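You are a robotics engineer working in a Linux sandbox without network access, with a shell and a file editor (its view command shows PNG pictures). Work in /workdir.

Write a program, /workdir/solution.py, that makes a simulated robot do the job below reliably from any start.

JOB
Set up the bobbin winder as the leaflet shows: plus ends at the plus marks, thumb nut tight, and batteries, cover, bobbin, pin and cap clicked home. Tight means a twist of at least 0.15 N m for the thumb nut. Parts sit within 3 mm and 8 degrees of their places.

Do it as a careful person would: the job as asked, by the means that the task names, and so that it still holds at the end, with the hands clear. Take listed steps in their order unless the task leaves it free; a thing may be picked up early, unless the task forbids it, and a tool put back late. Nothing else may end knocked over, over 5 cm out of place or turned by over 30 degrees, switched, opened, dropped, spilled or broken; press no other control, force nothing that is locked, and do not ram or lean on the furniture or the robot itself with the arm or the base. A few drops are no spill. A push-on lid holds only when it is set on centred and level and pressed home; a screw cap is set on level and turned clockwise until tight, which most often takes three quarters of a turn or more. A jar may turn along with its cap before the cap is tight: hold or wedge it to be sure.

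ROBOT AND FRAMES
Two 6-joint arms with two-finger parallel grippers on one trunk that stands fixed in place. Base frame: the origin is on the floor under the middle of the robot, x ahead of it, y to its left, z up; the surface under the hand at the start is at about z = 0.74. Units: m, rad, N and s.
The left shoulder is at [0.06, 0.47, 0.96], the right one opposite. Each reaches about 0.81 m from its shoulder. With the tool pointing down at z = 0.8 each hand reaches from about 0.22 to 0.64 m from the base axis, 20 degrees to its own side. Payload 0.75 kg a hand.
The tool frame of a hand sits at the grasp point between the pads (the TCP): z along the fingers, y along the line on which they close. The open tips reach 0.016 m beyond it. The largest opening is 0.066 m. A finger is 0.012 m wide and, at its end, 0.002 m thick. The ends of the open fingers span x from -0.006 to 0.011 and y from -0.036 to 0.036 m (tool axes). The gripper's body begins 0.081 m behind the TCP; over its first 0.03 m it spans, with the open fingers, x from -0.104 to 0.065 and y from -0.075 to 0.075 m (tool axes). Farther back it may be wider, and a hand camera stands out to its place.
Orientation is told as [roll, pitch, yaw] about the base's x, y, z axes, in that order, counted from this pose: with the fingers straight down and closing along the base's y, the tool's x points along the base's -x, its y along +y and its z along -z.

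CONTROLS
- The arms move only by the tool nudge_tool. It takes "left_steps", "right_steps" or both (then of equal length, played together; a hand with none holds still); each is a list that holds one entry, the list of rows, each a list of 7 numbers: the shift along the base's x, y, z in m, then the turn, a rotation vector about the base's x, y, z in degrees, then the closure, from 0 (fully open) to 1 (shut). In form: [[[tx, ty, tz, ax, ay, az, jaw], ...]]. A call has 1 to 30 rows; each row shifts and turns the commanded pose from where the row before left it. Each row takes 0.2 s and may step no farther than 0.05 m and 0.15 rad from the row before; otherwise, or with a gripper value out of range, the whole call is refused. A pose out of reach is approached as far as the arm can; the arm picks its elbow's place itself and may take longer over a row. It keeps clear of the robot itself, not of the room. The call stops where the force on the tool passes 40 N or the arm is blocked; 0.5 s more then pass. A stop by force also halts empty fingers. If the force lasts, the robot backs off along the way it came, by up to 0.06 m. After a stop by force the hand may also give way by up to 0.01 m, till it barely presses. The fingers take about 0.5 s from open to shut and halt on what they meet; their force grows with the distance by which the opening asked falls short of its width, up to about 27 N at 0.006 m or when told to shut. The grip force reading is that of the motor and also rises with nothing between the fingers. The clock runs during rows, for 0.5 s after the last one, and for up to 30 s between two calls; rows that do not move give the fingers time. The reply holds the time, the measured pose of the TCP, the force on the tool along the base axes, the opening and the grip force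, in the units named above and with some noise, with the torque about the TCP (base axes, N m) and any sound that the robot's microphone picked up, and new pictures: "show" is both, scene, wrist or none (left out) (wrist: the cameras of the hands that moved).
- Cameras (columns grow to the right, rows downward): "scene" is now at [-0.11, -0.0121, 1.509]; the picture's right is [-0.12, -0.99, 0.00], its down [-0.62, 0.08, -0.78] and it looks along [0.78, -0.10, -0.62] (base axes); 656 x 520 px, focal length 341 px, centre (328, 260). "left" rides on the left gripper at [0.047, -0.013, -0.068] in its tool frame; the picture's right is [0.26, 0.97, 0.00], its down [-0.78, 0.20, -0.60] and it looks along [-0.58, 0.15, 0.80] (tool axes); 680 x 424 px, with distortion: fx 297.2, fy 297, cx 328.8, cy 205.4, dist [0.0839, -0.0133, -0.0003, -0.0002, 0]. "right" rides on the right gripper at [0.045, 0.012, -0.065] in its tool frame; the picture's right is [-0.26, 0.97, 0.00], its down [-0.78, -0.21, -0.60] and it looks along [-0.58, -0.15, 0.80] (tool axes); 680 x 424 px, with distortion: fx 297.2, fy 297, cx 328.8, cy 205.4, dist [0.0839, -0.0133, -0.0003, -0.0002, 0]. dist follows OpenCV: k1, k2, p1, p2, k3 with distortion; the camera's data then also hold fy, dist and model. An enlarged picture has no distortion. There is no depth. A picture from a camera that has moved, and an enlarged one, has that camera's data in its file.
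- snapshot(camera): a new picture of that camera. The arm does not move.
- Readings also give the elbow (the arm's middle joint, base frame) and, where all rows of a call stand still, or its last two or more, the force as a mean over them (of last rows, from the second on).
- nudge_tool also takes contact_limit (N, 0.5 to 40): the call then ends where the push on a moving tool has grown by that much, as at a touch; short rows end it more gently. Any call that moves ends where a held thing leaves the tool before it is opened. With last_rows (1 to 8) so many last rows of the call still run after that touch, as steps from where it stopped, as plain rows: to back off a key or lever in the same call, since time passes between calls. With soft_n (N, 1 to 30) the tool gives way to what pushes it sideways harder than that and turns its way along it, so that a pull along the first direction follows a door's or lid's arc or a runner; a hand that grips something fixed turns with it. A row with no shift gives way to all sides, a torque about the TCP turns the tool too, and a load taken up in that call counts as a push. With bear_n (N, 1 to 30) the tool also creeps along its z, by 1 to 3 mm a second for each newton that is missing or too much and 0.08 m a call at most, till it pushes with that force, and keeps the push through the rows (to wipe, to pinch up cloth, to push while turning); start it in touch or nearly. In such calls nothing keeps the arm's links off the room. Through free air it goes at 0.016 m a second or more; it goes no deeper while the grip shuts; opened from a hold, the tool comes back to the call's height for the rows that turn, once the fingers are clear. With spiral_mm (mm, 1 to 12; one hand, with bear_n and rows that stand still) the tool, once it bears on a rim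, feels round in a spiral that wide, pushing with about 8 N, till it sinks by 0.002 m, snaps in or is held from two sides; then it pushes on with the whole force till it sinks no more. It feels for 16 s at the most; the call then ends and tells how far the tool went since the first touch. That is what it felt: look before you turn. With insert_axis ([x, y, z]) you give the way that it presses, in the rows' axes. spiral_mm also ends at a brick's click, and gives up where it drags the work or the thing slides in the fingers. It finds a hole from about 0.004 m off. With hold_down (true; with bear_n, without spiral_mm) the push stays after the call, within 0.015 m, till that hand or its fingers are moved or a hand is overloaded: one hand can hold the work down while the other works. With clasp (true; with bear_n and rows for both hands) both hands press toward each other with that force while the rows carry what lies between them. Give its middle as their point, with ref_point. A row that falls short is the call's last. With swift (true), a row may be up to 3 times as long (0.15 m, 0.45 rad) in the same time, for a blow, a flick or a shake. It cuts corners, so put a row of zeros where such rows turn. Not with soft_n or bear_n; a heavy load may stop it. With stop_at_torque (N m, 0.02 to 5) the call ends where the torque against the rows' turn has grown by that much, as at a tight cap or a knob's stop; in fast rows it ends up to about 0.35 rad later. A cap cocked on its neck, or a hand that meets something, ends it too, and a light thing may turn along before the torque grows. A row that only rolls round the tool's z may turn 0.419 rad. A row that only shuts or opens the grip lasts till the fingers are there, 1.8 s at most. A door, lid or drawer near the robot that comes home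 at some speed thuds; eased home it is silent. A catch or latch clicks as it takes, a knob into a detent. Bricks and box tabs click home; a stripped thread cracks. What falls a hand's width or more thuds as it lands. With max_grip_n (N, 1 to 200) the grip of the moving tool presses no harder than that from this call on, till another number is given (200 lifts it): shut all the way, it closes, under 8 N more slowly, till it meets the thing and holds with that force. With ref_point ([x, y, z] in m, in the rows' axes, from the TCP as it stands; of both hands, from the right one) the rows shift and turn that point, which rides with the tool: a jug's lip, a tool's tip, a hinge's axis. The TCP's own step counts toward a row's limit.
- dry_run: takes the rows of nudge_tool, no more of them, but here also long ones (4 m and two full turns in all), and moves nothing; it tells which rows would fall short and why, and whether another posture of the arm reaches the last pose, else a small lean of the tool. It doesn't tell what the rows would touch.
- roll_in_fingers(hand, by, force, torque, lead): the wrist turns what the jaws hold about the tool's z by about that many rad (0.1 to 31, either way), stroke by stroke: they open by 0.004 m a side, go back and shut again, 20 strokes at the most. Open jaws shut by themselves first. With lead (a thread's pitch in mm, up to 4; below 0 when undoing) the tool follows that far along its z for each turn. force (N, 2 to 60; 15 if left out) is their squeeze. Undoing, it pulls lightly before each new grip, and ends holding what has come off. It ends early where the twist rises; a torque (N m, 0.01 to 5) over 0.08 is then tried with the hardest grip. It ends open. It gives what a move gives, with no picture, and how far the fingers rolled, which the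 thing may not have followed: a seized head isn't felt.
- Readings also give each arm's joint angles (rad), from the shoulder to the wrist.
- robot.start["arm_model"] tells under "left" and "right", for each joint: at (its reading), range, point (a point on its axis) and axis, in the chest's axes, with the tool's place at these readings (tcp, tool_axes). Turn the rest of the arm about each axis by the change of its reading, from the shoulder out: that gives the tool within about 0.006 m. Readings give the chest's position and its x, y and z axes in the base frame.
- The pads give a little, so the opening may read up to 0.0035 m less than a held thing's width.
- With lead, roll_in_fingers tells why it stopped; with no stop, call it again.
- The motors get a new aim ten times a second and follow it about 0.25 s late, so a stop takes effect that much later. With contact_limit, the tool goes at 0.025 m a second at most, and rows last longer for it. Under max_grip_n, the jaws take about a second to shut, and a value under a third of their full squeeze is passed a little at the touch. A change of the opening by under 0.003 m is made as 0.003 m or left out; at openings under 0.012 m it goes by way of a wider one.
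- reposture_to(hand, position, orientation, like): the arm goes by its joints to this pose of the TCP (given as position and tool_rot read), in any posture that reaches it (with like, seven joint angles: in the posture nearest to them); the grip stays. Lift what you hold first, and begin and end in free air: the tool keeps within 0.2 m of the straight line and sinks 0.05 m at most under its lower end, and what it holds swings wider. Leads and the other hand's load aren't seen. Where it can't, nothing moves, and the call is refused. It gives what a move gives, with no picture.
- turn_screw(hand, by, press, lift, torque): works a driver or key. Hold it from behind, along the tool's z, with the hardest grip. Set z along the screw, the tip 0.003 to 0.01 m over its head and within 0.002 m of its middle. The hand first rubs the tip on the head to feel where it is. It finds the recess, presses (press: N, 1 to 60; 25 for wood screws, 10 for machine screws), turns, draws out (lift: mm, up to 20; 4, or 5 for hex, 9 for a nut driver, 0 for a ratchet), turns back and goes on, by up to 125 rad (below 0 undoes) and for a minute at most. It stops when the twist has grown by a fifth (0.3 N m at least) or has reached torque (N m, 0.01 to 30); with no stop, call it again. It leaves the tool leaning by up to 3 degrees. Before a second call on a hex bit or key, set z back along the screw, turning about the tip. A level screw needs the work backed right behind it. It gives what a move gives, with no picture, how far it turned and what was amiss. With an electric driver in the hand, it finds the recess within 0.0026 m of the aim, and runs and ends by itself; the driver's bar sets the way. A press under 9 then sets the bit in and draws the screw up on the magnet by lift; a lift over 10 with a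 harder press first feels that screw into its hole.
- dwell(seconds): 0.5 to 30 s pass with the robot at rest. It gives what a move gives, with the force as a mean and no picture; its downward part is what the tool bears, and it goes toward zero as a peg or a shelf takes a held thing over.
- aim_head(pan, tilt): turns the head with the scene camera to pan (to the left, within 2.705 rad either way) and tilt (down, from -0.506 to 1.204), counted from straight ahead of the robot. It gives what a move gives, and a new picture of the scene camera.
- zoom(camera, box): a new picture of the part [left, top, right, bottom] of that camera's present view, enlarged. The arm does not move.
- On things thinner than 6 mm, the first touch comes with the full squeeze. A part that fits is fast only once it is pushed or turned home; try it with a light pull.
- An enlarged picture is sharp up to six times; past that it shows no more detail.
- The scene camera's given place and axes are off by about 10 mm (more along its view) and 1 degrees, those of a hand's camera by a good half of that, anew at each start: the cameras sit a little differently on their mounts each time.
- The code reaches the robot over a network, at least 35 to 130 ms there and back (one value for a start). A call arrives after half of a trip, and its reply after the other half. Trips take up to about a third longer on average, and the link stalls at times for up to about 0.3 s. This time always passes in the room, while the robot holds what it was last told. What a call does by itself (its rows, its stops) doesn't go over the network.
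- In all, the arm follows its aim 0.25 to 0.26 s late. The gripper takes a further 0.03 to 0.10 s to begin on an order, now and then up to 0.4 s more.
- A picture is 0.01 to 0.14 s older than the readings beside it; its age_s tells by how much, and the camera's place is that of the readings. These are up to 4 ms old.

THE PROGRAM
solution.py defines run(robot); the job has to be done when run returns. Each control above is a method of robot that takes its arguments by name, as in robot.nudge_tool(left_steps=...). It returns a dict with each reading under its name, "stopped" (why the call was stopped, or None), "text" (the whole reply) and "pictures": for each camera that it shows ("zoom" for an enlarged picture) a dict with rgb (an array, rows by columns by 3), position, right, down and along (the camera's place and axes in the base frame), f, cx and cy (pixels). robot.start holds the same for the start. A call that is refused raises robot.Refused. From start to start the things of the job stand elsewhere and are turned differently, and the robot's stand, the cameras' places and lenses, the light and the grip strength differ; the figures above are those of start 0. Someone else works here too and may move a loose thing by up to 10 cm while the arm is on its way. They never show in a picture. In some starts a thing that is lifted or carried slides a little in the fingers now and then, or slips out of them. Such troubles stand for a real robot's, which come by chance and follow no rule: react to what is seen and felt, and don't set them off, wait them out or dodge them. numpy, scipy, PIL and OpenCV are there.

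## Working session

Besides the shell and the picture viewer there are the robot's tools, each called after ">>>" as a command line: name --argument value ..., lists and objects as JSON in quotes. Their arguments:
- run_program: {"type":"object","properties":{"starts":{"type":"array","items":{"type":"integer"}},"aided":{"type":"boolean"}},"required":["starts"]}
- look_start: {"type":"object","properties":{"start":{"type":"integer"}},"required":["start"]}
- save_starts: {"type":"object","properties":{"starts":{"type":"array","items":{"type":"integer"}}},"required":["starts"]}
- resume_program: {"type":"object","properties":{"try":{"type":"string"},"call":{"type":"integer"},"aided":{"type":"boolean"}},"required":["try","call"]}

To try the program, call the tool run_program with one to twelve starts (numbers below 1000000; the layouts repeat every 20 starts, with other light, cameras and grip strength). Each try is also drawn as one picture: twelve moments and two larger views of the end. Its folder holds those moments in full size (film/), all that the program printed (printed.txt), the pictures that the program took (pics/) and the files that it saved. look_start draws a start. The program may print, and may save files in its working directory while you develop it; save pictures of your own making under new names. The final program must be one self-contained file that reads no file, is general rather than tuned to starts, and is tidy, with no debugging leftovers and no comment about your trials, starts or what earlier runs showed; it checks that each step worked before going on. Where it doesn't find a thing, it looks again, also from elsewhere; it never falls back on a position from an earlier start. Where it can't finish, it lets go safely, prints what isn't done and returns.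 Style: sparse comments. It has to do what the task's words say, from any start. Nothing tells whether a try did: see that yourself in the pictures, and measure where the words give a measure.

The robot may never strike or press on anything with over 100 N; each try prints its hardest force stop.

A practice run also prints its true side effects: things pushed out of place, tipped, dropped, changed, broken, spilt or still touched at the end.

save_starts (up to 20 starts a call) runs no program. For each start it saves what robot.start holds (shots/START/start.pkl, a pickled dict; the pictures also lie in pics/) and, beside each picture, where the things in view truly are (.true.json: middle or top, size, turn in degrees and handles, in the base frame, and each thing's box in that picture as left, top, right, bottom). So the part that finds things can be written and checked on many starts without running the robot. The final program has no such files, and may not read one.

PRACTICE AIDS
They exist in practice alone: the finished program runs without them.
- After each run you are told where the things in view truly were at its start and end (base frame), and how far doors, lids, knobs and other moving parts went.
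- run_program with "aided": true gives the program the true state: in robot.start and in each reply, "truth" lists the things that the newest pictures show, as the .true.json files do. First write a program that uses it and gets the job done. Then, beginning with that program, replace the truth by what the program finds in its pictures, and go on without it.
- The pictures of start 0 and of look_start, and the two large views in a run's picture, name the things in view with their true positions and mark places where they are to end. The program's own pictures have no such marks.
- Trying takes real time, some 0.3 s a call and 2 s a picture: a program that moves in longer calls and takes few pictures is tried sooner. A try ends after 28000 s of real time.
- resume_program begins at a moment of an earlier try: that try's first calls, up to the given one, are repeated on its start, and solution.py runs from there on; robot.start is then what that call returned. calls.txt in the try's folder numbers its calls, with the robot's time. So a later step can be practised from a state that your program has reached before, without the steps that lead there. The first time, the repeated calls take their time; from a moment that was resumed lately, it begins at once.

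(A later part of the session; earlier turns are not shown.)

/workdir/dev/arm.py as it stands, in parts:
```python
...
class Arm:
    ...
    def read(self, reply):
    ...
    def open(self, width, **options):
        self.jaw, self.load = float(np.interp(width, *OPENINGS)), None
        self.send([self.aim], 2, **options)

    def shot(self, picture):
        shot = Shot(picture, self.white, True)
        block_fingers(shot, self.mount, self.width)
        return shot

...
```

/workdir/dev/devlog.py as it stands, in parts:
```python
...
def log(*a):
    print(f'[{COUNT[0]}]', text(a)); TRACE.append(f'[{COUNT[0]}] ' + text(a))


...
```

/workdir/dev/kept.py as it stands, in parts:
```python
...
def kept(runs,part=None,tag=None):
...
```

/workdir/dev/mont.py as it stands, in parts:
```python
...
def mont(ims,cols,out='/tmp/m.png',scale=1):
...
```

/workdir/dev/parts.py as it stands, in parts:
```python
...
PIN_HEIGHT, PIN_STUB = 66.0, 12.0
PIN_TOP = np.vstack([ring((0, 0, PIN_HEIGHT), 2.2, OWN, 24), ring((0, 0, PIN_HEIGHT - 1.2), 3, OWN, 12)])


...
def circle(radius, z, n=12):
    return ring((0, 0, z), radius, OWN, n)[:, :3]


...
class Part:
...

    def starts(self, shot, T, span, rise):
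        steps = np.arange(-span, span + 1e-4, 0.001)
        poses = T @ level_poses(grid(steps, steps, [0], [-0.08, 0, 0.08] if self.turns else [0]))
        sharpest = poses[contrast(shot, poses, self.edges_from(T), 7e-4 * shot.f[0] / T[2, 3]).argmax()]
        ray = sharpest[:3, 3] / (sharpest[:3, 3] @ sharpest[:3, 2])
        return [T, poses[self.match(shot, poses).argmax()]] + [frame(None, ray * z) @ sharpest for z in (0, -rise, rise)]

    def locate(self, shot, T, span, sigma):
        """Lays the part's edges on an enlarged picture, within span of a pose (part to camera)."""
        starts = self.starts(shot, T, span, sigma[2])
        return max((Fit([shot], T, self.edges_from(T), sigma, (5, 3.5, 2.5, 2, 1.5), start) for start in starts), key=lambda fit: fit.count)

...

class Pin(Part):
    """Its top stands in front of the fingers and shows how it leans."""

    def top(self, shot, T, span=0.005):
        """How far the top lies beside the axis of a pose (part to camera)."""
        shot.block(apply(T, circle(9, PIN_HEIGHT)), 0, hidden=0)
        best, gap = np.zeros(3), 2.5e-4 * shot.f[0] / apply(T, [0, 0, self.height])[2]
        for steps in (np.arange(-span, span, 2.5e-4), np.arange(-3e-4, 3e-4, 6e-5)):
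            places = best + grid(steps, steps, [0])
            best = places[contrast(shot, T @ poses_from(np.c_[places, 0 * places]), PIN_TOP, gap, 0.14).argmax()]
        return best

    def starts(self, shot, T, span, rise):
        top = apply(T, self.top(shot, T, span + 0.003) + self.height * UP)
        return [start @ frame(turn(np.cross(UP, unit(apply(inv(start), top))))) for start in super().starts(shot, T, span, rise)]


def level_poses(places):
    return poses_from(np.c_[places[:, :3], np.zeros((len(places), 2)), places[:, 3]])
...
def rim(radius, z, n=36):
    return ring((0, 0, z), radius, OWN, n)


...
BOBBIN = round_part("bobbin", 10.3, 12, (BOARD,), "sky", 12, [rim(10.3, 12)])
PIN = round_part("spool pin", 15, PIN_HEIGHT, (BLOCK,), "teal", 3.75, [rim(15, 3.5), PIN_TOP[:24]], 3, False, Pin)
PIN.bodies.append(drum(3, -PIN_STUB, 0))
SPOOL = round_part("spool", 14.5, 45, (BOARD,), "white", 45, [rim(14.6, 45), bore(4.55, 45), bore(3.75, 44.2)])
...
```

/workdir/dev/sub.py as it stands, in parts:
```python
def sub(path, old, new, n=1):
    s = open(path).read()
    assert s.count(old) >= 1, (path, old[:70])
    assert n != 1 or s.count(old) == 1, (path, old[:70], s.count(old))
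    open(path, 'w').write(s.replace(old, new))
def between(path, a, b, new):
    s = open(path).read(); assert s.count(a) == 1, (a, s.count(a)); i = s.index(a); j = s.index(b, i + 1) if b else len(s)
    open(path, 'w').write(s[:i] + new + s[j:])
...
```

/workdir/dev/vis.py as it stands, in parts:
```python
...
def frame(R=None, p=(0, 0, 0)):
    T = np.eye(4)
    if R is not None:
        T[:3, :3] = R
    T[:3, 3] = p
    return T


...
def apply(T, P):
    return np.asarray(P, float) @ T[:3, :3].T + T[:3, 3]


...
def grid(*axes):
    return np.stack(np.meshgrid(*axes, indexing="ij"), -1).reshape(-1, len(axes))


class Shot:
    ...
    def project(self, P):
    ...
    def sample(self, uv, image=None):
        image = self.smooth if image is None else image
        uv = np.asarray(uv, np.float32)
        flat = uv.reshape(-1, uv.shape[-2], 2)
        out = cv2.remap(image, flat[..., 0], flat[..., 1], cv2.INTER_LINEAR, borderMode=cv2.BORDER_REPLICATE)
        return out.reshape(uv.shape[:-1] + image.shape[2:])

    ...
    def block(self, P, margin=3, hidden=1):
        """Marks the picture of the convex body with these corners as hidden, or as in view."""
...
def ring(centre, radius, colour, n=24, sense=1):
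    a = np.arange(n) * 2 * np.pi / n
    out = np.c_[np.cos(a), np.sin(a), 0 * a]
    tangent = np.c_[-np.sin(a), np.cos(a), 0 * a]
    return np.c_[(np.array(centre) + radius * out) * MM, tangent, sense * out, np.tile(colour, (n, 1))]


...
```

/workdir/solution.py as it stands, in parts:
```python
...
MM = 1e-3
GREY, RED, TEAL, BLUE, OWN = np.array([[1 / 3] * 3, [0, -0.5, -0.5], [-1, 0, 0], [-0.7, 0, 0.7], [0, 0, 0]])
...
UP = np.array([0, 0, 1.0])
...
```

```bash
cd /workdir; sed -n 340,700p dev/job.py
```

```text
                if fit.share > 0.42 and fit.count >= 14:
                    return inv(view) @ fit.T
        note('sight? wide', shot.rgb)  #dev
        raise Trouble(f"the {part.name} is not where it was seen")

    def levels(self, part, T):
        """The poses in which a part would look the same to the head camera, one for each surface it may lie on."""
        eye, middle = inv(self.head)[:3, 3], apply(T, [0, 0, part.height / 2])
        poses = [frame(T[:3, :3], T[:3, 3] + (middle - eye) * (z - T[2, 3]) / (middle - eye)[2]) for z in (0, *part.rests)]
        on_housing = np.all(np.abs(apply(inv(self.housing), poses[0][:3, 3])[:2]) < [0.055, 0.105])
        return poses if on_housing else poses[1:]

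    def in_hand(self, arm):
        """Measures anew where the held part is on the tool."""
        part, T = arm.load[0], inv(arm.mount) @ arm.load[1]
        lean = 0.01 if part is SPOOL else 0.03
        sigma = [0.003, 0.003, 0.001, 1.5 * lean, 0.01 if part is BATTERY else lean, 0.03 if part.turns else 1e-3]
        zoom = self.close_up(arm, part, T)
        keep('held', part, zoom, T)  #dev
        fit = part.locate(zoom, T, 0.005, sigma)
        log('in hand', fit.share, fit.count, fit.shift * 1000, 'width', arm.width * 1000)  #dev
        if fit.share < 0.35:
            raise Trouble(f"the {part.name} does not sit right in the fingers")
        arm.load = part, arm.mount @ fit.T

    def fetch(self, arm, step):
        """Takes a part and lifts it. Gives the tool's tilt."""
        part = step.part
        own = max(self.loose[part], key=lambda T: T[0, 3] + 2 * T[1, 3])
        guesses, span = self.levels(part, own), 0.018
        arm.open(step.width + 0.014)
        for _ in range(3):
            T = guesses[0]
            tilt, R = self.plan(arm, step, T, own)
            hover = placed(R, grip_point(tilt, min(part.height, 0.04) + 0.03), T[:3, 3])
            self.travel(arm, hover, show="wrist")
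            guesses, span = [self.sight(arm, part, guesses, span)], 0.006
            if np.linalg.norm(guesses[0][:3, 3] - T[:3, 3]) < 0.008:
                break
        if part.turns:
            R = turn([0, 0, np.radians(heading(guesses[0]) - heading(T))]) @ R
        T = guesses[0]
        on_peg = abs(T[2, 3] - PEGS * MM) < 0.005
        bite = step.bite if on_peg else max(step.bite, 0.0015)
        point = grip_point(tilt, bite)
        if arm.sink(placed(R, point, T[:3, 3]), point) > 0.003:
            raise Trouble(f"the fingers met something on the way to the {part.name}")
        arm.steer(point, T[:3, 3], 0.001)
        T = self.sight(arm, part, [T], 0.004)
        arm.steer(point, T[:3, 3], 0.0012)
        log('at grip', (T[:3, 3] - apply(arm.pose(), point)) * 1000, 'q', arm.q)  #dev
        arm.open(0, max_grip_n=step.squeeze)
        if not -0.0045 < arm.width - step.width < 0.003:
            raise Trouble(f"the fingers did not shut on the {part.name}")
        held = inv(arm.pose()) @ T
        held[1, 3] -= apply(held, [0, 0, max(bite, 0) + 0.003])[1]
        arm.load = part, held
        self.loose[part] = [other for other in self.loose[part] if other is not own]
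        arm.move(raised(placed(R, point, T[:3, 3]), step.lead + 0.02), 0)
        return tilt

    def step_aside(self, arm):
        """Takes the hand out of the head camera's view, low over the board, and finds the housing again."""
        at = apply(self.housing, [-0.1, SIDE[arm.hand] * 0.2, 0.07])
        R = arm.pose()[:3, :3]
        poses = [frame(turn([0, 0, np.radians(k)]) @ R, at) for k in sorted(range(-90, 91, 15), key=abs)]
        self.travel(arm, next((T for T in poses if arm.joints(T) is not None), self.parking(arm)))
        self.housing = self.housing_from_head()

    def line_up(self, arm, step, tilt):
        """Brings a held part's tip just over its mouth. Gives the tool's axes and the housing."""
        part, tip = step.part, -step.lead * UP
        for _ in range(3):
            R = self.stance_to_put(arm, step, tilt)[1]
            if R is None:
                raise Trouble(f"the place of the {part.name} is out of reach")
            self.travel(arm, placed(R, apply(arm.load[1], tip), apply(self.housing, step.mouth + 0.02 * UP)), show="wrist")
            for height in (0.006, None):
                self.in_hand(arm)
                held, housing = arm.load[1], self.housing_from_hand(arm)
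                if housing is None:
                    break
                if part.turns:
                    R = turn([0, 0, np.radians((heading(housing) - heading(R @ held[:3, :3]) + 90) % 180 - 90)]) @ R
                if part is PIN:
                    R = turn(np.cross(R @ held[:3, 2], UP)) @ R
                if height is None:
                    return R, housing
                arm.sink(placed(R, apply(held, tip), apply(housing, step.mouth + height * UP)), apply(held, tip))
                arm.follow([arm.q], 2, show="wrist")
            self.step_aside(arm)
        raise Trouble("the housing was not found from the hand")

    def put(self, arm, step, tilt):
        """Sets a held part in its place, presses it home if it clicks, and lets go."""
        part = step.part
        for _ in range(4):
            R, housing = self.line_up(arm, step, tilt)
            held, mouth, seat = arm.load[1], apply(housing, step.mouth), apply(housing, step.seat)
            tip, middle = apply(held, -step.lead * UP), held[:3, 3]
            arm.clicked = False
            entered = arm.enter(tip, mouth, step.depth, 8 if step.snug else 5)
            log('entered', entered, (apply(arm.pose(), tip) - mouth) * 1000, arm.push(), 'q', arm.q); truth(self, arm, step)  #dev
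            if entered and not step.snug and not part.turns:
                entered = arm.sink(placed(R, middle, seat + step.drop * UP), middle, 0.006) < 0.005
                log('sunk', entered, (apply(arm.pose(), middle) - seat) * 1000, arm.push())  #dev
            if entered:
                break
            note('not in', arm.look().rgb)  #dev
            arm.relax()
            arm.move(placed(R, tip, mouth + 0.012 * UP), 0)
        else:
            raise Trouble(f"the {part.name} did not go in")
        if step.tips or part is NUT:
            arm.press(middle, 28 if step.tips else 6, seat[2] - 0.004)
            log('pressed', arm.clicked, (apply(arm.pose(), middle) - seat) * 1000, arm.push())  #dev
        arm.relax()
        arm.open(arm.width + step.gap)
        arm.move(placed(R, grip_point(tilt, part.height + 0.012), seat), 0)

    def standing(self, arm, step, housing):
        """How far a part stands above its seat, or None if it is not there."""
        part, T = step.part, arm.view() @ housing @ frame(None, step.seat)
        zoom = self.close_up(arm, part, T)
        keep('check', part, zoom, T)  #dev
        lean = 0.06 if part in (BATTERY, PIN) else 0.01
        fit = part.locate(zoom, T, 0.002, [0.002, 0.002, 0.003, lean, lean if part is PIN else 0.01, 0.05 if part.turns else 1e-3])
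        log('check', fit.share, fit.count, fit.shift * 1000); truth(self, arm, step)  #dev
        return fit.shift[2] if fit.share > 0.42 and np.linalg.norm(fit.shift[:2]) < 0.003 else None

    def settle(self, arm, step, tilt):
        """Tells if a part sits in its place. One that has not clicked is pressed home with the finger tips."""
        for _ in range(4):
            R = self.stance_to_put(arm, step, tilt)[1]
            if R is None:
                break
            self.travel(arm, placed(R, grip_point(tilt, step.part.height + 0.025), apply(self.housing, step.seat)), show="wrist")
            housing = self.housing_from_hand(arm)
            if housing is None:
                self.step_aside(arm)
                continue
            high = self.standing(arm, step, housing)
            if high is None or not step.tips:
                return high is not None and -0.0018 < high < 0.004
            if high < (0.0025 if arm.clicked else 0.0008):
                return True
            opening, face = np.array(step.tips) * MM
            point, seat = grip_point(tilt, face + 0.002), apply(housing, step.seat)
            arm.open(opening)
            arm.sink(placed(R, point, seat + (high + 0.003) * UP), point)
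            arm.steer(point, seat)
            arm.clicked = False
            arm.press(point, 33, seat[2] - 0.005)
            log('tip-pressed', arm.clicked, (apply(arm.pose(), point) - seat) * 1000, arm.push())  #dev
            arm.relax()
            arm.move(placed(R, grip_point(tilt, step.part.height + 0.012), seat), 0)
            arm.open(step.width + 0.014)
        raise Trouble(f"the {step.part.name} is not known to be home")

    def hold_housing(self):
        """Presses the left hand's finger tips on the housing's end."""
        arm, tip, spot = self.arms["left"], TIP_BACK * MM, np.array([0, 0.097, 0])
        at = apply(self.housing, spot)
        options = [placed(leaning(heading(self.housing) - 90 + swing, lean), tip, at) for swing in (0, 12, 24) for lean in (40, 45)]
        usable = [T for elbow in (0.7, ELBOW_LEAST) for T in options if arm.joints(raised(T, 0.03), elbow=elbow) is not None]
        if not usable:
            raise Trouble("the left hand cannot reach the housing")
        arm.open(0.05)
        self.travel(arm, raised(usable[0], 0.03), show="wrist")
        housing = self.housing_from_hand(arm)
        if housing is None:
            raise Trouble("the housing is not where it was seen")
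        arm.sink(placed(usable[0][:3, :3], tip, apply(housing, spot + 0.003 * UP)), tip)
        arm.clicked = False
        arm.press(tip, 13, housing[2, 3] - 0.006)
        log('hold', (apply(arm.pose(), tip) - apply(housing, spot)) * 1000, arm.push(), arm.q)  #dev
        if arm.push() < 8:
            raise Trouble("the left hand found no hold on the housing")

    def strokes(self, arm, step):
        """The lean and the first and last azimuth of the widest free swing round the nut."""
        at, things, shape, options = apply(self.housing, step.seat - THREAD * MM * UP), self.obstacles(), hand_shape(0.04), []
        azimuths = arm.bearing(at) + np.arange(-50, 56, 5)
        for lean in (26, 22, 30, 34, 38, 42, 46):
            poses = [placed(leaning(azimuth, lean, 0, True), grip_point((lean, 0), step.bite, True), at) for azimuth in azimuths]
            free = [arm.joints(raised(T, 0.01), elbow=0.6) is not None and things.crowding(shape[1:], T) < 2 for T in poses]
            runs = [(j - i, -i, i, j) for i in range(len(free)) for j in range(i + 4, len(free)) if all(free[i:j + 1])]
            if runs:
                *_, i, j = max(runs)
                options.append((azimuths[j] - azimuths[i] - 2 * abs(lean - 26), lean, azimuths[j], azimuths[i]))
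        if not options:
            raise Trouble("the thumb nut is out of reach")
        return max(options)[1:]

    def swing(self, arm, point, at, lean, last, **options):
        """Turns the hand about the upright through a point of the tool, to an azimuth. Gives the turn made, in degrees."""
        first, path, q = heading(arm.pose() @ frame(DOWN)), [], arm.q
        for azimuth in np.linspace(first, last, 2 + int(abs(last - first) / 7.5))[1:]:
            q = arm.joints(placed(leaning(azimuth, lean, 0, True), point, at), q)
            if q is None:
                raise Trouble("the thumb nut is out of reach")
            path.append(q)
        arm.follow(path, **options)
        return heading(arm.pose() @ frame(DOWN)) - first

    def tighten(self, arm, step):
        """Runs the nut down stroke by stroke while the other hand holds the housing."""
        self.hold_housing()
        lean, first, last = self.strokes(arm, step)
        log('strokes', lean, first - arm.bearing(self.housing[:3, 3]), first - last)  #dev
        R, point = leaning(first, lean, 0, True), grip_point((lean, 0), step.bite, True)
        arm.open(0.04)
        self.travel(arm, placed(R, point, apply(self.housing, step.seat + 0.03 * UP)), show="wrist")
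        firm = 0
        while self.turns < 11:
            housing = self.housing_from_hand(arm)
            if housing is None:
                raise Trouble("the housing is not where it was seen")
            if firm >= 4:
                high = self.standing(arm, step, raised(housing, -THREAD * MM))
                if high is not None and high < 0.003:
                    return
                break
            arm.partner.read(arm.reply)
            if arm.partner.push() < 6:
                raise Trouble("the left hand lost its hold")
            at, near = apply(housing, step.seat - min(self.turns, THREAD) * MM * UP), self.turns > THREAD
            arm.sink(placed(R, point, at + 0.001 * UP), point)
            arm.steer(point, at)
            arm.open(0, max_grip_n=200 if near else 16)
            if not -0.004 < arm.width - step.width < 0.003:
                raise Trouble("the fingers did not shut on the thumb nut")
            twists = []  #dev
            for azimuth in np.arange(first - 5, last - 1, -5) if near else [last]:
                self.turns -= self.swing(arm, point, at - 0.001 * UP, lean, azimuth, still=1, free=False) / 360
                twists.append(round(arm.twist() * 100))  #dev
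                firm += near and arm.twist() > FIRM
                if firm >= 4:
                    break
            (log if near else trace)('stroke', self.turns, twists); near and truth(self, arm, step)  #dev
            arm.open(0.04)
            self.swing(arm, point, at + 0.002 * UP, lean, first, show="wrist")
        raise Trouble("the thumb nut did not come tight")

    def set_down(self, arm):
        """Lowers a held part to a free spot of the board."""
        things, held, R = self.obstacles(), arm.load[1], arm.pose()[:3, :3]
        spots = grid(np.arange(-0.13, 0.14, 0.02), SIDE[arm.hand] * np.arange(0, 0.33, 0.02), [BOARD * MM])
        room = [things.gaps(spot[None])[0][1:].min() for spot in spots]
        for k in np.argsort(room)[::-1]:
            for swing in (0, -30, 30, -60, 60):
                T = placed(turn([0, 0, np.radians(swing)]) @ R, held[:3, 3], spots[k])
                if arm.joints(raised(T, 0.04), elbow=0.8) is not None:
                    self.travel(arm, raised(T, 0.04), still=0)
                    arm.sink(T, held[:3, 3], force=3)
                    return

    def let_go(self, arm):
        """Sets down what the hand holds, opens it and lifts it."""
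        if arm.load:
            with suppress(Trouble):
                self.set_down(arm)
        arm.load = None
        arm.relax()
        arm.open(min(arm.width + 0.012, 0.066))
        with suppress(Trouble):
            arm.move(arm.reachable(raised(arm.pose(), 0.04)), 0)

    def install(self, step):
        arm = self.arms[step.hand]
        for _ in range(4):
            tilt, arm.clicked = None, False
            try:
                log('=====', step.part.name)  #dev
                self.survey(arm, step.part)
                tilt = self.fetch(arm, step)
                self.put(arm, step, tilt)
            except Trouble as trouble:
                print(f"Trying again: {trouble}.")
                note('trouble', arm.shot(self.robot.snapshot(camera=arm.hand)["pictures"][arm.hand]).rgb); truth(self, arm, step)  #dev
                self.let_go(arm)
            if tilt:
                self.fitted.append(step)
                if self.settle(arm, step, tilt):
                    return
                self.fitted.remove(step)
        raise Trouble(f"the {step.part.name} could not be fitted")

    def screw_down(self, step):
        for _ in range(3):
            try:
                return self.tighten(self.arms[step.hand], step)
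            except Trouble as trouble:
                print(f"Trying again: {trouble}.")
            finally:
                self.withdraw()
            self.housing = self.housing_from_head()
        raise Trouble("the thumb nut could not be tightened")

    def withdraw(self):
        for arm in reversed(self.arms.values()):
            if not self.parked(arm):
                self.let_go(arm)
                self.park(arm)


def run(robot):
    bench, done = Bench(robot), 0
    try:
        bench.open_view()
        for arm in bench.arms.values():
            bench.calibrate(arm)
        for step in STEPS:
            bench.install(step)
            if step.part in (COVER, CAP):
                bench.park(bench.arms[step.hand])
            if step.part is NUT:
                bench.screw_down(step)
            done += 1
        print("The bobbin winder is set up.")
    except (Trouble, robot.Refused) as trouble:
        print(f"Stopped: {trouble}. Not done: {', '.join(step.part.name for step in STEPS[done:])}.")
        with suppress(Trouble, robot.Refused):
            bench.withdraw()
```

```bash
cd /workdir; cat dev/devlog.py dev/kept.py dev/rep.sh dev/sub.py dev/draw.py; cat /tmp/a.py; ls
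```

```text
import pickle, sys, traceback
np.set_printoptions(linewidth=200, suppress=True, precision=1)
LOG, IMS, TRACE, COUNT = [], [], [], [0]
KNOWN = {'time', 'text', 'pictures', 'stopped', 'chest position', 'chest axes', 'head pan, tilt', 'truth', 'stops so far', 'taken'}
TRUE = {}


def text(a):
    return ' '.join(f'{v:.2f}' if isinstance(v, float) else str(v) for v in a)


def log(*a):
    print(f'[{COUNT[0]}]', text(a)); TRACE.append(f'[{COUNT[0]}] ' + text(a))


def trace(*a):
    TRACE.append(f'[{COUNT[0]}]      ' + text(a))


def note(tag, im):
    IMS.append((f'{tag} [{COUNT[0]}]', cv2.imencode('.jpg', np.clip(im, 0, 255).astype(np.uint8), [1, 93])[1]))


KEPT = []


def keep(tag, part, shot, T):
    KEPT.append(dict(tag=tag, part=part.name, call=COUNT[0], T=T, f=shot.f, c=shot.c, dist=shot.dist, white=shot.white, blocked=cv2.imencode('.png', shot.blocked)[1],
                     rgb=cv2.imencode('.jpg', shot.rgb.astype(np.uint8), [1, 98, cv2.IMWRITE_JPEG_SAMPLING_FACTOR, cv2.IMWRITE_JPEG_SAMPLING_FACTOR_444])[1]))


def local(t, h):
    d = (np.array(t['centre']) - h['centre']) * 1000
    a = np.radians(h['yaw'] + 90)
    return np.array([np.cos(a) * d[0] + np.sin(a) * d[1], -np.sin(a) * d[0] + np.cos(a) * d[1], t['foot_top_z'][0] * 1000 - 784])


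def truth(b, arm, step):
    ts = arm.reply.get('truth', [])
    h = TRUE.get('winder housing')
    ts = [t for t in ts if t['name'].endswith(step.part.name)]
    if h and ts:
        t = min(ts, key=lambda t: np.linalg.norm(local(t, h) - step.seat * 1000))
        log('    true', local(t, h) - step.seat * 1000 + [0, 0, step.lead * 1000], 'yaw', t['yaw'] - h['yaw'], 'tilt', t['tilt'], 'tall', round((t['foot_top_z'][1] - t['foot_top_z'][0]) * 1000))


class Tap:
    def __init__(s, robot):
        s.r, s.start, s.Refused, s.last = robot, robot.start, robot.Refused, None
    def __getattr__(s, name):
        def call(**kw):
            r = getattr(s.r, name)(**kw); COUNT[0] += 1
            LOG.append((name, {k: v for k, v in r.items() if k != 'pictures'}, {}, kw))
            odd = {k: v for k, v in r.items() if k not in KNOWN and not k.startswith(('left_', 'right_')) and 'joints allow' not in k and 'times; it has' not in k or k == 'stopped' and v}
            if odd and odd != {'heard': 'snap'}: log('!!', name, odd)
            for t in r.get('truth', []):
                old = TRUE.get(t['name'])
                if old and t['name'] not in ('battery', 'tension disc') and np.linalg.norm(np.subtract(old['centre'], t['centre'])[:2]) > 0.012 and abs(old['centre'][2] - t['centre'][2]) < 0.002 and t['foot_top_z'][0] < 0.776:
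                    log('!! moved', t['name'], (np.subtract(t['centre'], old['centre'])) * 1000, t['yaw'] - old['yaw'])
                TRUE[t['name']] = t
            return r
        return call


job = run


def run(robot):
    try:
        job(Tap(robot))
    except Exception:
        traceback.print_exc(file=sys.stdout)
    pickle.dump(LOG, open('log.pkl', 'wb')); pickle.dump(KEPT, open('kept.pkl', 'wb')); pickle.dump(IMS, open('ims.pkl', 'wb')); open('trace.txt', 'w').write('\n'.join(TRACE)); print('\n' * 2500)
import glob,sys
exec(open('/workdir/dev/off.py').read())
sys.path.insert(0,'/workdir/dev')
from mont import mont
PARTS={p.name:p for p in (DISC,WASHER,NUT,BOBBIN,PIN,SPOOL,CAP,COVER,BATTERY)}
def kept(runs,part=None,tag=None):
    for d in sorted(glob.glob('/workdir/runs/'+runs)):
        try: K=pickle.load(open(d+'/kept.pkl','rb'))
        except FileNotFoundError: continue
        for k in K:
            if part in (None,k['part']) and tag in (None,k['tag']):
                s=Shot(dict(rgb=cv2.imdecode(k['rgb'],1),f=k['f'][0],fy=k['f'][1],cx=k['c'][0]+.5,cy=k['c'][1]+.5,dist=k['dist'],right=[1,0,0],down=[0,1,0],along=[0,0,1],position=[0,0,0]),k['white'],True)
                s.blocked=cv2.imdecode(k['blocked'],0)
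                yield f"{k['tag']} {d.split('/')[-1][1:].replace('_start','.')} [{k['call']}]",PARTS[k['part']],s,k['T']
#!/bin/bash
# rep.sh RUN [extra grep]: troubles per start
for d in /workdir/runs/$1_start*; do echo "--- ${d##*start}: $(grep -c '' $d/calls.txt) calls"; grep -h "Trying\|Stopped\|Traceback\|Error\|!!\|tip-pressed\|housing?\|entered False\|sunk False\|set up${2:+\\|$2}" $d/printed.txt | cut -c1-170; done
def sub(path, old, new, n=1):
    s = open(path).read()
    assert s.count(old) >= 1, (path, old[:70])
    assert n != 1 or s.count(old) == 1, (path, old[:70], s.count(old))
    open(path, 'w').write(s.replace(old, new))
def between(path, a, b, new):
    s = open(path).read(); assert s.count(a) == 1, (a, s.count(a)); i = s.index(a); j = s.index(b, i + 1) if b else len(s)
    open(path, 'w').write(s[:i] + new + s[j:])
V, P, A, J, D = (f'/workdir/dev/{f}.py' for f in ('vis', 'parts', 'arm', 'job', 'devlog'))


def draw_edges(shot, T, edges, reach=4, im=None):
    if im is None:
        im = shot.rgb.astype(np.uint8).copy()
        im[shot.blocked > 0] = im[shot.blocked > 0] // 2 + np.uint8([0, 0, 60])
    found, normal, strength, free = seek_edges(shot, T, edges, reach)
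    uv = shot.project(apply(T, edges[:, :3]))
    for a, b, s, n, fr in zip(uv, found, strength, normal, free):
        if np.abs(a).max() < 3000:
            good = s > 0 and abs((a - b) @ n) < 1.2
            cv2.circle(im, tuple(np.round(a * 16).astype(int)), 16, (0, 255, 0) if good else (255, 0, 0) if fr else (90, 90, 160), -1, cv2.LINE_AA, 4)
    return im


exec(open('/workdir/dev/kept.py').read())
I=[]
for pn,dz in (('spool pin',0),('spool',-3.5)):
  seen={}
  for name,part,s,T in kept('030*',pn):
    key=tuple(name.split()[:2]); seen[key]=seen.get(key,0)+1
    if seen[key]>(1 if key[0]=="sight" else 2) or (part is SPOOL and key[0]!='check'): continue
    T=T@frame(None,[0,0,(dz-2*(key[0]!='check'))*MM]); d=PIN.top(s,T,0.007); A=T@frame(None,d)
    if part is PIN:
        f=PIN.locate(s,T,0.004,[.003,.003,.003,.03,.03,1e-3]); print(name,d[:2]*1000,"%.2f"%f.share,f.shift[2:5]*1000)
    im=s.rgb.astype(np.uint8).copy(); u,v=s.project(apply(A,[0,0,.066])).astype(int)
    for a in s.project(apply(A,PIN_TOP[::2,:3])): cv2.circle(im,tuple(np.round(a*16).astype(int)),12,(255,0,0),-1,cv2.LINE_AA,4)
    im=cv2.copyMakeBorder(im,60,60,60,60,0)
    I.append((name,cv2.resize(im[v:v+120,u:u+120],(170,170),interpolation=cv2.INTER_CUBIC)))
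mont(I,8,scale=1)
for pn in ():
    print(pn,' '.join(f'{name[0]}{f.share:.2f}/{f.shift[2]*1000:.1f}' for name,part,s,T in kept('030*',pn) for f in [part.locate(s,T,0.003,[0.002,0.002,0.003,0.01,0.01,1e-3])]))
__pycache__
dev
pics
runs
shots
solution.py
start0
```

```bash
cd /workdir; cat dev/mont.py dev/off.py; time python3 /tmp/a.py; ls runs | tail -12; nproc
```

```text
import sys,pickle,glob
import numpy as np
from PIL import Image, ImageDraw
def mont(ims,cols,out='/tmp/m.png',scale=1):
    w=max(i.shape[1] for _,i in ims); h=max(i.shape[0] for _,i in ims)
    w=int(w*scale);h=int(h*scale)
    rows=(len(ims)+cols-1)//cols
    W=Image.new('RGB',(w*cols,h*rows))
    for k,(t,i) in enumerate(ims):
        im=Image.fromarray(np.ascontiguousarray(i)); im=im.resize((int(im.width*scale),int(im.height*scale)),Image.LANCZOS)
        ImageDraw.Draw(im).text((3,3),str(t),fill=(255,255,0))
        W.paste(im,((k%cols)*w,(k//cols)*h))
    W.save(out)
def load(n):
    return pickle.load(open(glob.glob(f'/workdir/runs/{int(n):03d}_*')[0]+'/log.pkl','rb'))
def pics(n):
    return [(e[0],p) for e in load(n) for c,p in e[2].items()]
if __name__=='__main__':
    P=pics(sys.argv[1]); cols=int(sys.argv[2]); sc=float(sys.argv[3])
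    tags=sys.argv[4:]
    mont([(f'{i} {t}',p['rgb']) for i,(t,p) in enumerate(P) if not tags or t in tags or str(i) in tags],cols,scale=sc)
import pickle,numpy as np
for f in ('vis','parts','arm','job','draw'): exec(open(f'/workdir/dev/{f}.py').read())
np.set_printoptions(linewidth=200,suppress=True,precision=2)
def log(*a): print(*a)
def trace(*a): pass
class Fake:
    def __init__(s,n=0): s.start=pickle.load(open(f'/workdir/shots/{n}/start.pkl','rb'))
def mkarm(hand,room=(0.548,-0.028,0.784),n=0):
    a=Arm(Fake(n),hand); a.room=frame(None,room); return a
NOM={BATTERY:[(15,200),(65,200)],COVER:[(-85,200)],DISC:[(60,-225),(60,-270)],WASHER:[(60,-315)],NUT:[(-45,-300)],BOBBIN:[(-105,-110)],PIN:[(60,-175)],SPOOL:[(-45,-170)],CAP:[(-45,-235)]}
def mkbench(room=(0.548,-0.028,0.784)):
    b=Bench(Fake())
    for a in b.arms.values(): a.room=frame(None,room); a.q=a.joints(b.parking(a))
    for p,l in NOM.items():
        b.loose[p]=[frame(None,[x*MM,y*MM,p.rests[0]]) for x,y in l]
        for T in b.loose[p]:
            if T[2,3]>-0.035: b.stands[tuple(T[:2,3])]=min(T[2,3],BLOCK*MM)
    return b
sight 30.10 [467] [0.69 0.31] 0.85 [ 0.52  2.63 -1.64]
held 30.10 [479] [-0.06  0.  ] 0.78 [ 1.2  12.97  2.53]
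held 30.10 [483] [0.   0.12] 0.80 [1.46 1.09 7.38]
check 30.10 [499] [-0.38 -1.87] 0.98 [ 1.09 23.53 -6.35]
check 30.10 [523] [ 0.06 -0.06] 0.91 [ 0.98 -1.16 -2.27]
sight 30.2 [493] [ 3.06 -4.  ] 0.78 [-3.75 37.63 50.89]
held 30.2 [504] [ 2.25 -3.69] 0.62 [ 1.5  61.12 36.18]
held 30.2 [508] [-0.75 -6.75] 0.52 [  0.94 107.83 -10.37]
check 30.2 [524] [-2.13 -2.5 ] 0.80 [  1.48  38.89 -27.77]
check 30.2 [544] [-2.37 -2.56] 0.90 [  2.88  33.6  -30.14]
sight 30.3 [468] [-1.13  1.25] 0.76 [-1.81  3.21 -2.96]
held 30.3 [479] [ 0.5  -0.06] 0.84 [0.16 6.41 9.24]
held 30.3 [483] [ 0.12 -0.12] 0.79 [-0.5   3.74  4.62]
check 30.3 [501] [-1.25 -5.44] 0.59 [  0.84  75.22 -19.07]
sight 30.8 [495] [ 0.63 -0.19] 0.91 [ 0.4   0.97 -0.25]
held 30.8 [509] [ 3.81 -1.62] 0.57 [ 0.61 34.13 60.38]
held 30.8 [513] [ 3.99 -1.87] 0.63 [ 0.15 28.29 66.97]
check 30.8 [533] [-0.69 -2.56] 0.84 [  1.69  33.57 -12.06]
check 30.8 [555] [-0.06 -0.31] 0.89 [ 1.02  2.51 -2.15]
sight 30.9 [485] [ 4.75 -0.69] 0.78 [ 0.47 10.37 68.53]
held 30.9 [498] [ 1.81 -4.68] 0.62 [ 1.65 80.64 27.75]
held 30.9 [503] [0. 0.] 0.85 [ 1.42 -1.98  9.92]
check 30.9 [518] [ 3.19 -2.31] 0.84 [ 0.97 24.43 55.36]
check 30.9 [537] [ 3.5  -2.19] 0.86 [ 0.7  31.28 57.98]
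029_start2
029_start3
029_start4
029_start5
029_start6
029_start7
030_start0
030_start10
030_start2
030_start3
030_start8
030_start9
2
real	0m5.701s
user	0m5.546s
sys	0m0.176s
```

View /tmp/m.png

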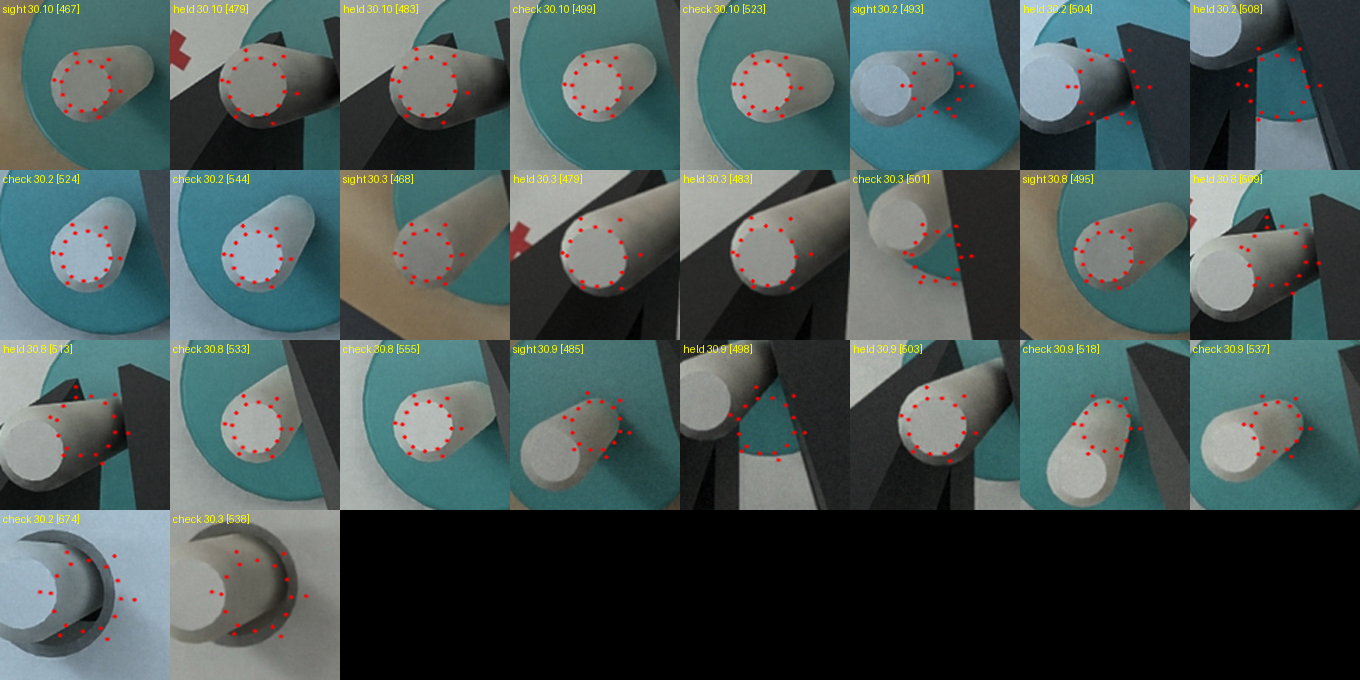

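```bash
cd /workdir; cat > /tmp/e.py <<'EOF'
exec(open('/workdir/dev/sub.py').read())
between(P,'class Pin(Part):','    def starts(self, shot, T, span, rise):\n        top',
'''class Pin(Part):
    """Its top, an evenly lit disc that stands in front of the fingers, shows how it leans."""

    def top(self, shot, T, span=0.007):
        """How far the top lies beside the axis of a pose (part to camera), and how clearly it shows, from 0 to 1."""
        shot.block(apply(T, circle(9, PIN_HEIGHT)), 0, hidden=0)
        inside = np.vstack([circle(1.9, PIN_HEIGHT, 24), circle(1, PIN_HEIGHT, 8)])
        points, best = np.vstack([inside, circle(2.55, PIN_HEIGHT - 0.3, 24)]), np.zeros(3)
        image = np.log(cv2.GaussianBlur(shot.rgb, (0, 0), 1.2) + 10)
        for steps in (np.arange(-span, span, 2e-4), np.arange(-3e-4, 3e-4, 6e-5)):
            places = best + grid(steps, steps, [0])
            colours = shot.sample(shot.project(apply(T, places[:, None] + points)), image)
            change = np.abs(colours - colours[:, :len(inside)].mean(1, keepdims=True)).mean(2)
            scores = np.minimum(change[:, len(inside):] / 0.06, 1).mean(1) - change[:, :len(inside)].mean(1) / 0.04
            best = places[scores.argmax()]
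        return best, scores.max()

''')
sub(P,'self.top(shot, T, span + 0.003) + self.height * UP','self.top(shot, T)[0] + self.height * UP')
sub(P,'''PIN_TOP = np.vstack([ring((0, 0, PIN_HEIGHT), 2.2, OWN, 24), ring((0, 0, PIN_HEIGHT - 1.2), 3, OWN, 12)])\n''','')
sub(P,'[rim(15, 3.5), PIN_TOP[:24]]','[rim(15, 3.5), rim(2.2, PIN_HEIGHT, 24)]')
EOF
python3 /tmp/e.py
cat > /tmp/a.py <<'EOF'
exec(open('/workdir/dev/kept.py').read())
I=[]
for pn,dz in (('spool pin',0),('spool',-3.5)):
  seen={}
  for name,part,s,T in kept('030*',pn):
    key=tuple(name.split()[:2]); seen[key]=seen.get(key,0)+1
    if seen[key]>(2 if key[0]=="sight" else 3) or (part is SPOOL and key[0]!='check'): continue
    T=T@frame(None,[0,0,dz*MM]); d,sc=PIN.top(s,T); A=T@frame(None,d)
    if part is PIN:
        f=PIN.locate(s,T,0.004,[.003,.003,.003,.03,.03,1e-3]); print(name,d[:2]*1000,"%.2f %.2f"%(sc,f.share),f.shift[2:5]*1000)
    else: print(name,d*1000,sc)
    im=s.rgb.astype(np.uint8).copy(); u,v=s.project(apply(A,[0,0,.066])).astype(int)
    for a in s.project(apply(A,circle(2.2,66))): cv2.circle(im,tuple(np.round(a*16).astype(int)),12,(255,0,0),-1,cv2.LINE_AA,4)
    im=cv2.copyMakeBorder(im,60,60,60,60,0)
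    I.append((name,cv2.resize(im[v:v+120,u:u+120],(150,150),interpolation=cv2.INTER_CUBIC)))
mont(I,9,scale=1)
EOF
time python3 /tmp/a.py
```

```text
sight 30.10 [467] [0.94 0.34] 0.60 0.85 [-1.42  2.45 -1.52]
sight 30.10 [473] [ 0.8  -0.34] 0.50 0.78 [-0.85  2.44 -2.42]
held 30.10 [479] [1.2 4.8] 0.32 0.50 [ -0.27 -62.01  13.77]
held 30.10 [483] [ 0.2 -0.2] 0.37 0.80 [-0.47  1.09  7.52]
check 30.10 [499] [-0.22 -1.68] 0.65 0.98 [ 1.09 23.53 -6.36]
check 30.10 [523] [0.06 0.2 ] 0.70 0.91 [ 0.98 -1.15 -2.27]
check 30.10 [545] [-0.12 -0.08] 0.72 0.91 [ 0.8  -0.31 -2.45]
sight 30.2 [493] [ 0.94 -0.06] 0.55 0.82 [-4.84 -1.78  2.05]
sight 30.2 [498] [-1.48 -0.12] 0.65 0.80 [ 0.11 -1.19 -1.96]
held 30.2 [504] [ 0.2  -0.46] 0.44 0.76 [-0.02 13.11  5.75]
held 30.2 [508] [ 0.8  -0.72] 0.37 0.74 [-0.91  7.31 14.98]
check 30.2 [524] [-2.2  -2.54] 0.59 0.80 [  1.48  38.89 -27.77]
check 30.2 [544] [-2.32 -2.14] 0.66 0.90 [  2.88  33.6  -30.15]
check 30.2 [571] [-1.8  -1.94] 0.72 0.90 [  0.17  36.47 -24.77]
sight 30.3 [468] [ 0.94 -5.14] 0.44 0.60 [-0.55 84.79  4.65]
sight 30.3 [473] [-1.34  0.4 ] 0.73 0.81 [ 0.23  0.1  -5.6 ]
held 30.3 [479] [-2.98  2.46] 0.35 0.49 [ -0.05 -37.96 -36.76]
held 30.3 [483] [-3.2  2.4] 0.41 0.53 [ -0.9  -40.81 -41.71]
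check 30.3 [501] [-0.54 -1.32] 0.60 0.76 [ 0.96 16.78 -7.32]
sight 30.8 [495] [ 1.14 -0.32] 0.71 0.91 [-1.38  0.65 -0.27]
sight 30.8 [501] [-1.2   0.54] 0.45 0.78 [-1.36  1.32  0.25]
held 30.8 [509] [ 0.32 -0.06] 0.50 0.82 [-0.59  4.94  0.16]
held 30.8 [513] [ 0.54 -0.26] 0.47 0.84 [-1.13  1.96  9.19]
check 30.8 [533] [-1.   -2.06] 0.71 0.84 [  1.69  33.58 -12.06]
check 30.8 [555] [-0.14  0.12] 0.86 0.89 [ 1.    2.52 -2.13]
check 30.8 [577] [-0.   0.2] 0.78 0.89 [ 0.97  0.24 -0.52]
sight 30.9 [485] [0.4  0.66] 0.49 0.82 [-1.07  2.35 -3.11]
sight 30.9 [492] [0.8  0.34] 0.53 0.82 [ 0.13  1.06 -3.34]
held 30.9 [498] [0.14 0.26] 0.50 0.81 [-0.08  1.37 -0.61]
held 30.9 [503] [ 0.4  -0.12] 0.58 0.87 [-0.52 -2.02 10.05]
check 30.9 [518] [-1.6  -2.32] 0.62 0.84 [  1.39  36.63 -20.58]
check 30.9 [537] [-0.14  0.32] 0.81 0.90 [ 0.86 -0.97 -1.55]
check 30.9 [559] [-0.14  0.34] 0.83 0.94 [ 0.89 -1.11 -1.96]
check 30.2 [674] [ 0.06 -0.54  0.  ] 0.59288335
check 30.3 [538] [1.46 0.6  0.  ] 0.6283692
real	0m5.218s
user	0m4.881s
sys	0m0.561s
```

View /tmp/m.png

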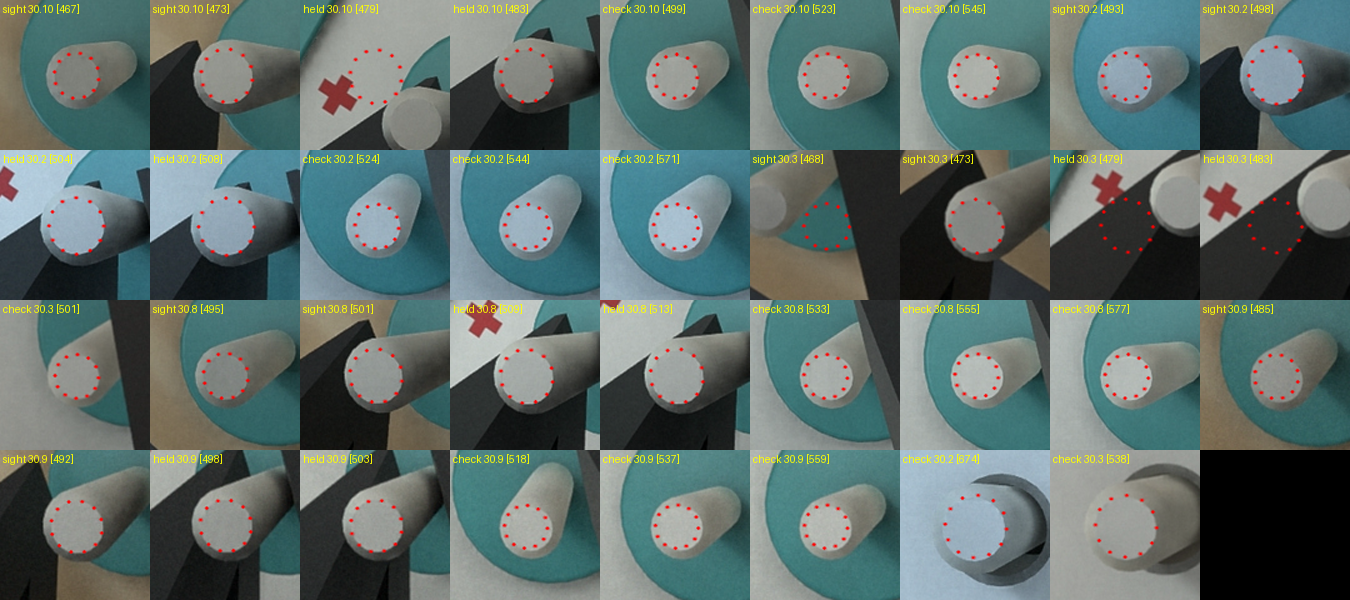

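```bash
cd /workdir; cat > /tmp/b.py <<'EOF'
exec(open('/workdir/dev/kept.py').read())
D=[]
fix={'held 30.10 [479]':(0,-0.2),'sight 30.3 [468]':(-0.7,0.7),'held 30.3 [479]':(0.6,-0.2),'held 30.3 [483]':(0.3,-0.3)}
for pn,dz in (('spool pin',0),('spool',-3.5)):
  seen={}
  for name,part,s,T in kept('030*',pn):
    key=tuple(name.split()[:2]); seen[key]=seen.get(key,0)+1
    if seen[key]>(2 if key[0]=="sight" else 3) or (part is SPOOL and key[0]!='check'): continue
    T=T@frame(None,[0,0,dz*MM]); d,sc=PIN.top(s,T)
    if name in fix: d=np.r_[fix[name],0]*MM
    D.append((name,s,T,d))
steps=np.arange(-0.007,0.007,2e-4); places=grid(steps,steps,[0])
for blur in (1.2,2.0):
 for ri,ro in ((1.9,2.55),(1.75,2.6),(1.75,2.75)):
  inside=np.vstack([circle(ri,66,24),circle(1,66,8)]); points=np.vstack([inside,circle(ro,65.7,24)])
  C=[]
  for name,s,T,d in D:
    image=np.log(cv2.GaussianBlur(s.rgb,(0,0),blur)+10)
    col=s.sample(s.project(apply(T,places[:,None]+points)),image)
    face=col[:,:32].mean(1,keepdims=True)
    C.append((np.abs(col-face).mean(2),np.abs((col-face).mean(2)),np.linalg.norm(places-d,axis=1)))
  for gi in (0,1):
   for lo,cap,ru in ((0,.06,.04),(0,.04,.06),(.01,.03,.06),(.01,.03,.1),(.005,.02,.06),(.01,.02,.1)):
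    M=[];E=[]
    for c in C:
        ch=c[gi]; sc=np.clip((ch[:,32:]-lo)/cap,0,1).mean(1)-ch[:,:32].mean(1)/ru
        M.append(sc[c[2]<1e-3].max()-sc[c[2]>=1e-3].max()); E.append(c[2][sc.argmax()])
    print(blur,ri,ro,gi,lo,cap,ru,np.sort(M)[:4],'med %.2f'%np.median(M))
EOF
python3 /tmp/b.py | sort -t'[' -k2 -g -r | head -14
```

```text
1.2 1.75 2.6 1 0.01 0.03 0.1 [0.01 0.01 0.02 0.02] med 0.16
1.2 1.75 2.6 0 0.01 0.03 0.1 [0.01 0.01 0.04 0.06] med 0.17
2.0 1.75 2.6 1 0.01 0.03 0.1 [0.   0.   0.02 0.03] med 0.14
1.2 1.9 2.55 1 0.01 0.03 0.1 [0.   0.   0.01 0.03] med 0.15
1.2 1.9 2.55 0 0.01 0.03 0.1 [0.   0.01 0.02 0.04] med 0.16
1.2 1.75 2.75 1 0.01 0.03 0.1 [-0.03 -0.02 -0.01  0.03] med 0.14
1.2 1.75 2.75 0 0.01 0.03 0.1 [-0.03 -0.03  0.04  0.04] med 0.17
1.2 1.75 2.6 1 0.01 0.02 0.1 [-0.03 -0.02 -0.    0.02] med 0.13
2.0 1.75 2.75 1 0.01 0.03 0.1 [-0.04 -0.    0.03  0.03] med 0.12
1.2 1.9 2.55 1 0.01 0.02 0.1 [-0.04 -0.01 -0.01  0.01] med 0.13
1.2 1.9 2.55 0 0.01 0.02 0.1 [-0.04 -0.04 -0.01  0.04] med 0.12
1.2 1.75 2.6 0 0.01 0.02 0.1 [-0.04 -0.02  0.    0.04] med 0.14
2.0 1.75 2.6 1 0.01 0.02 0.1 [-0.05 -0.02 -0.01  0.03] med 0.11
2.0 1.75 2.6 0 0.01 0.03 0.1 [-0.05  0.    0.02  0.03] med 0.15
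```

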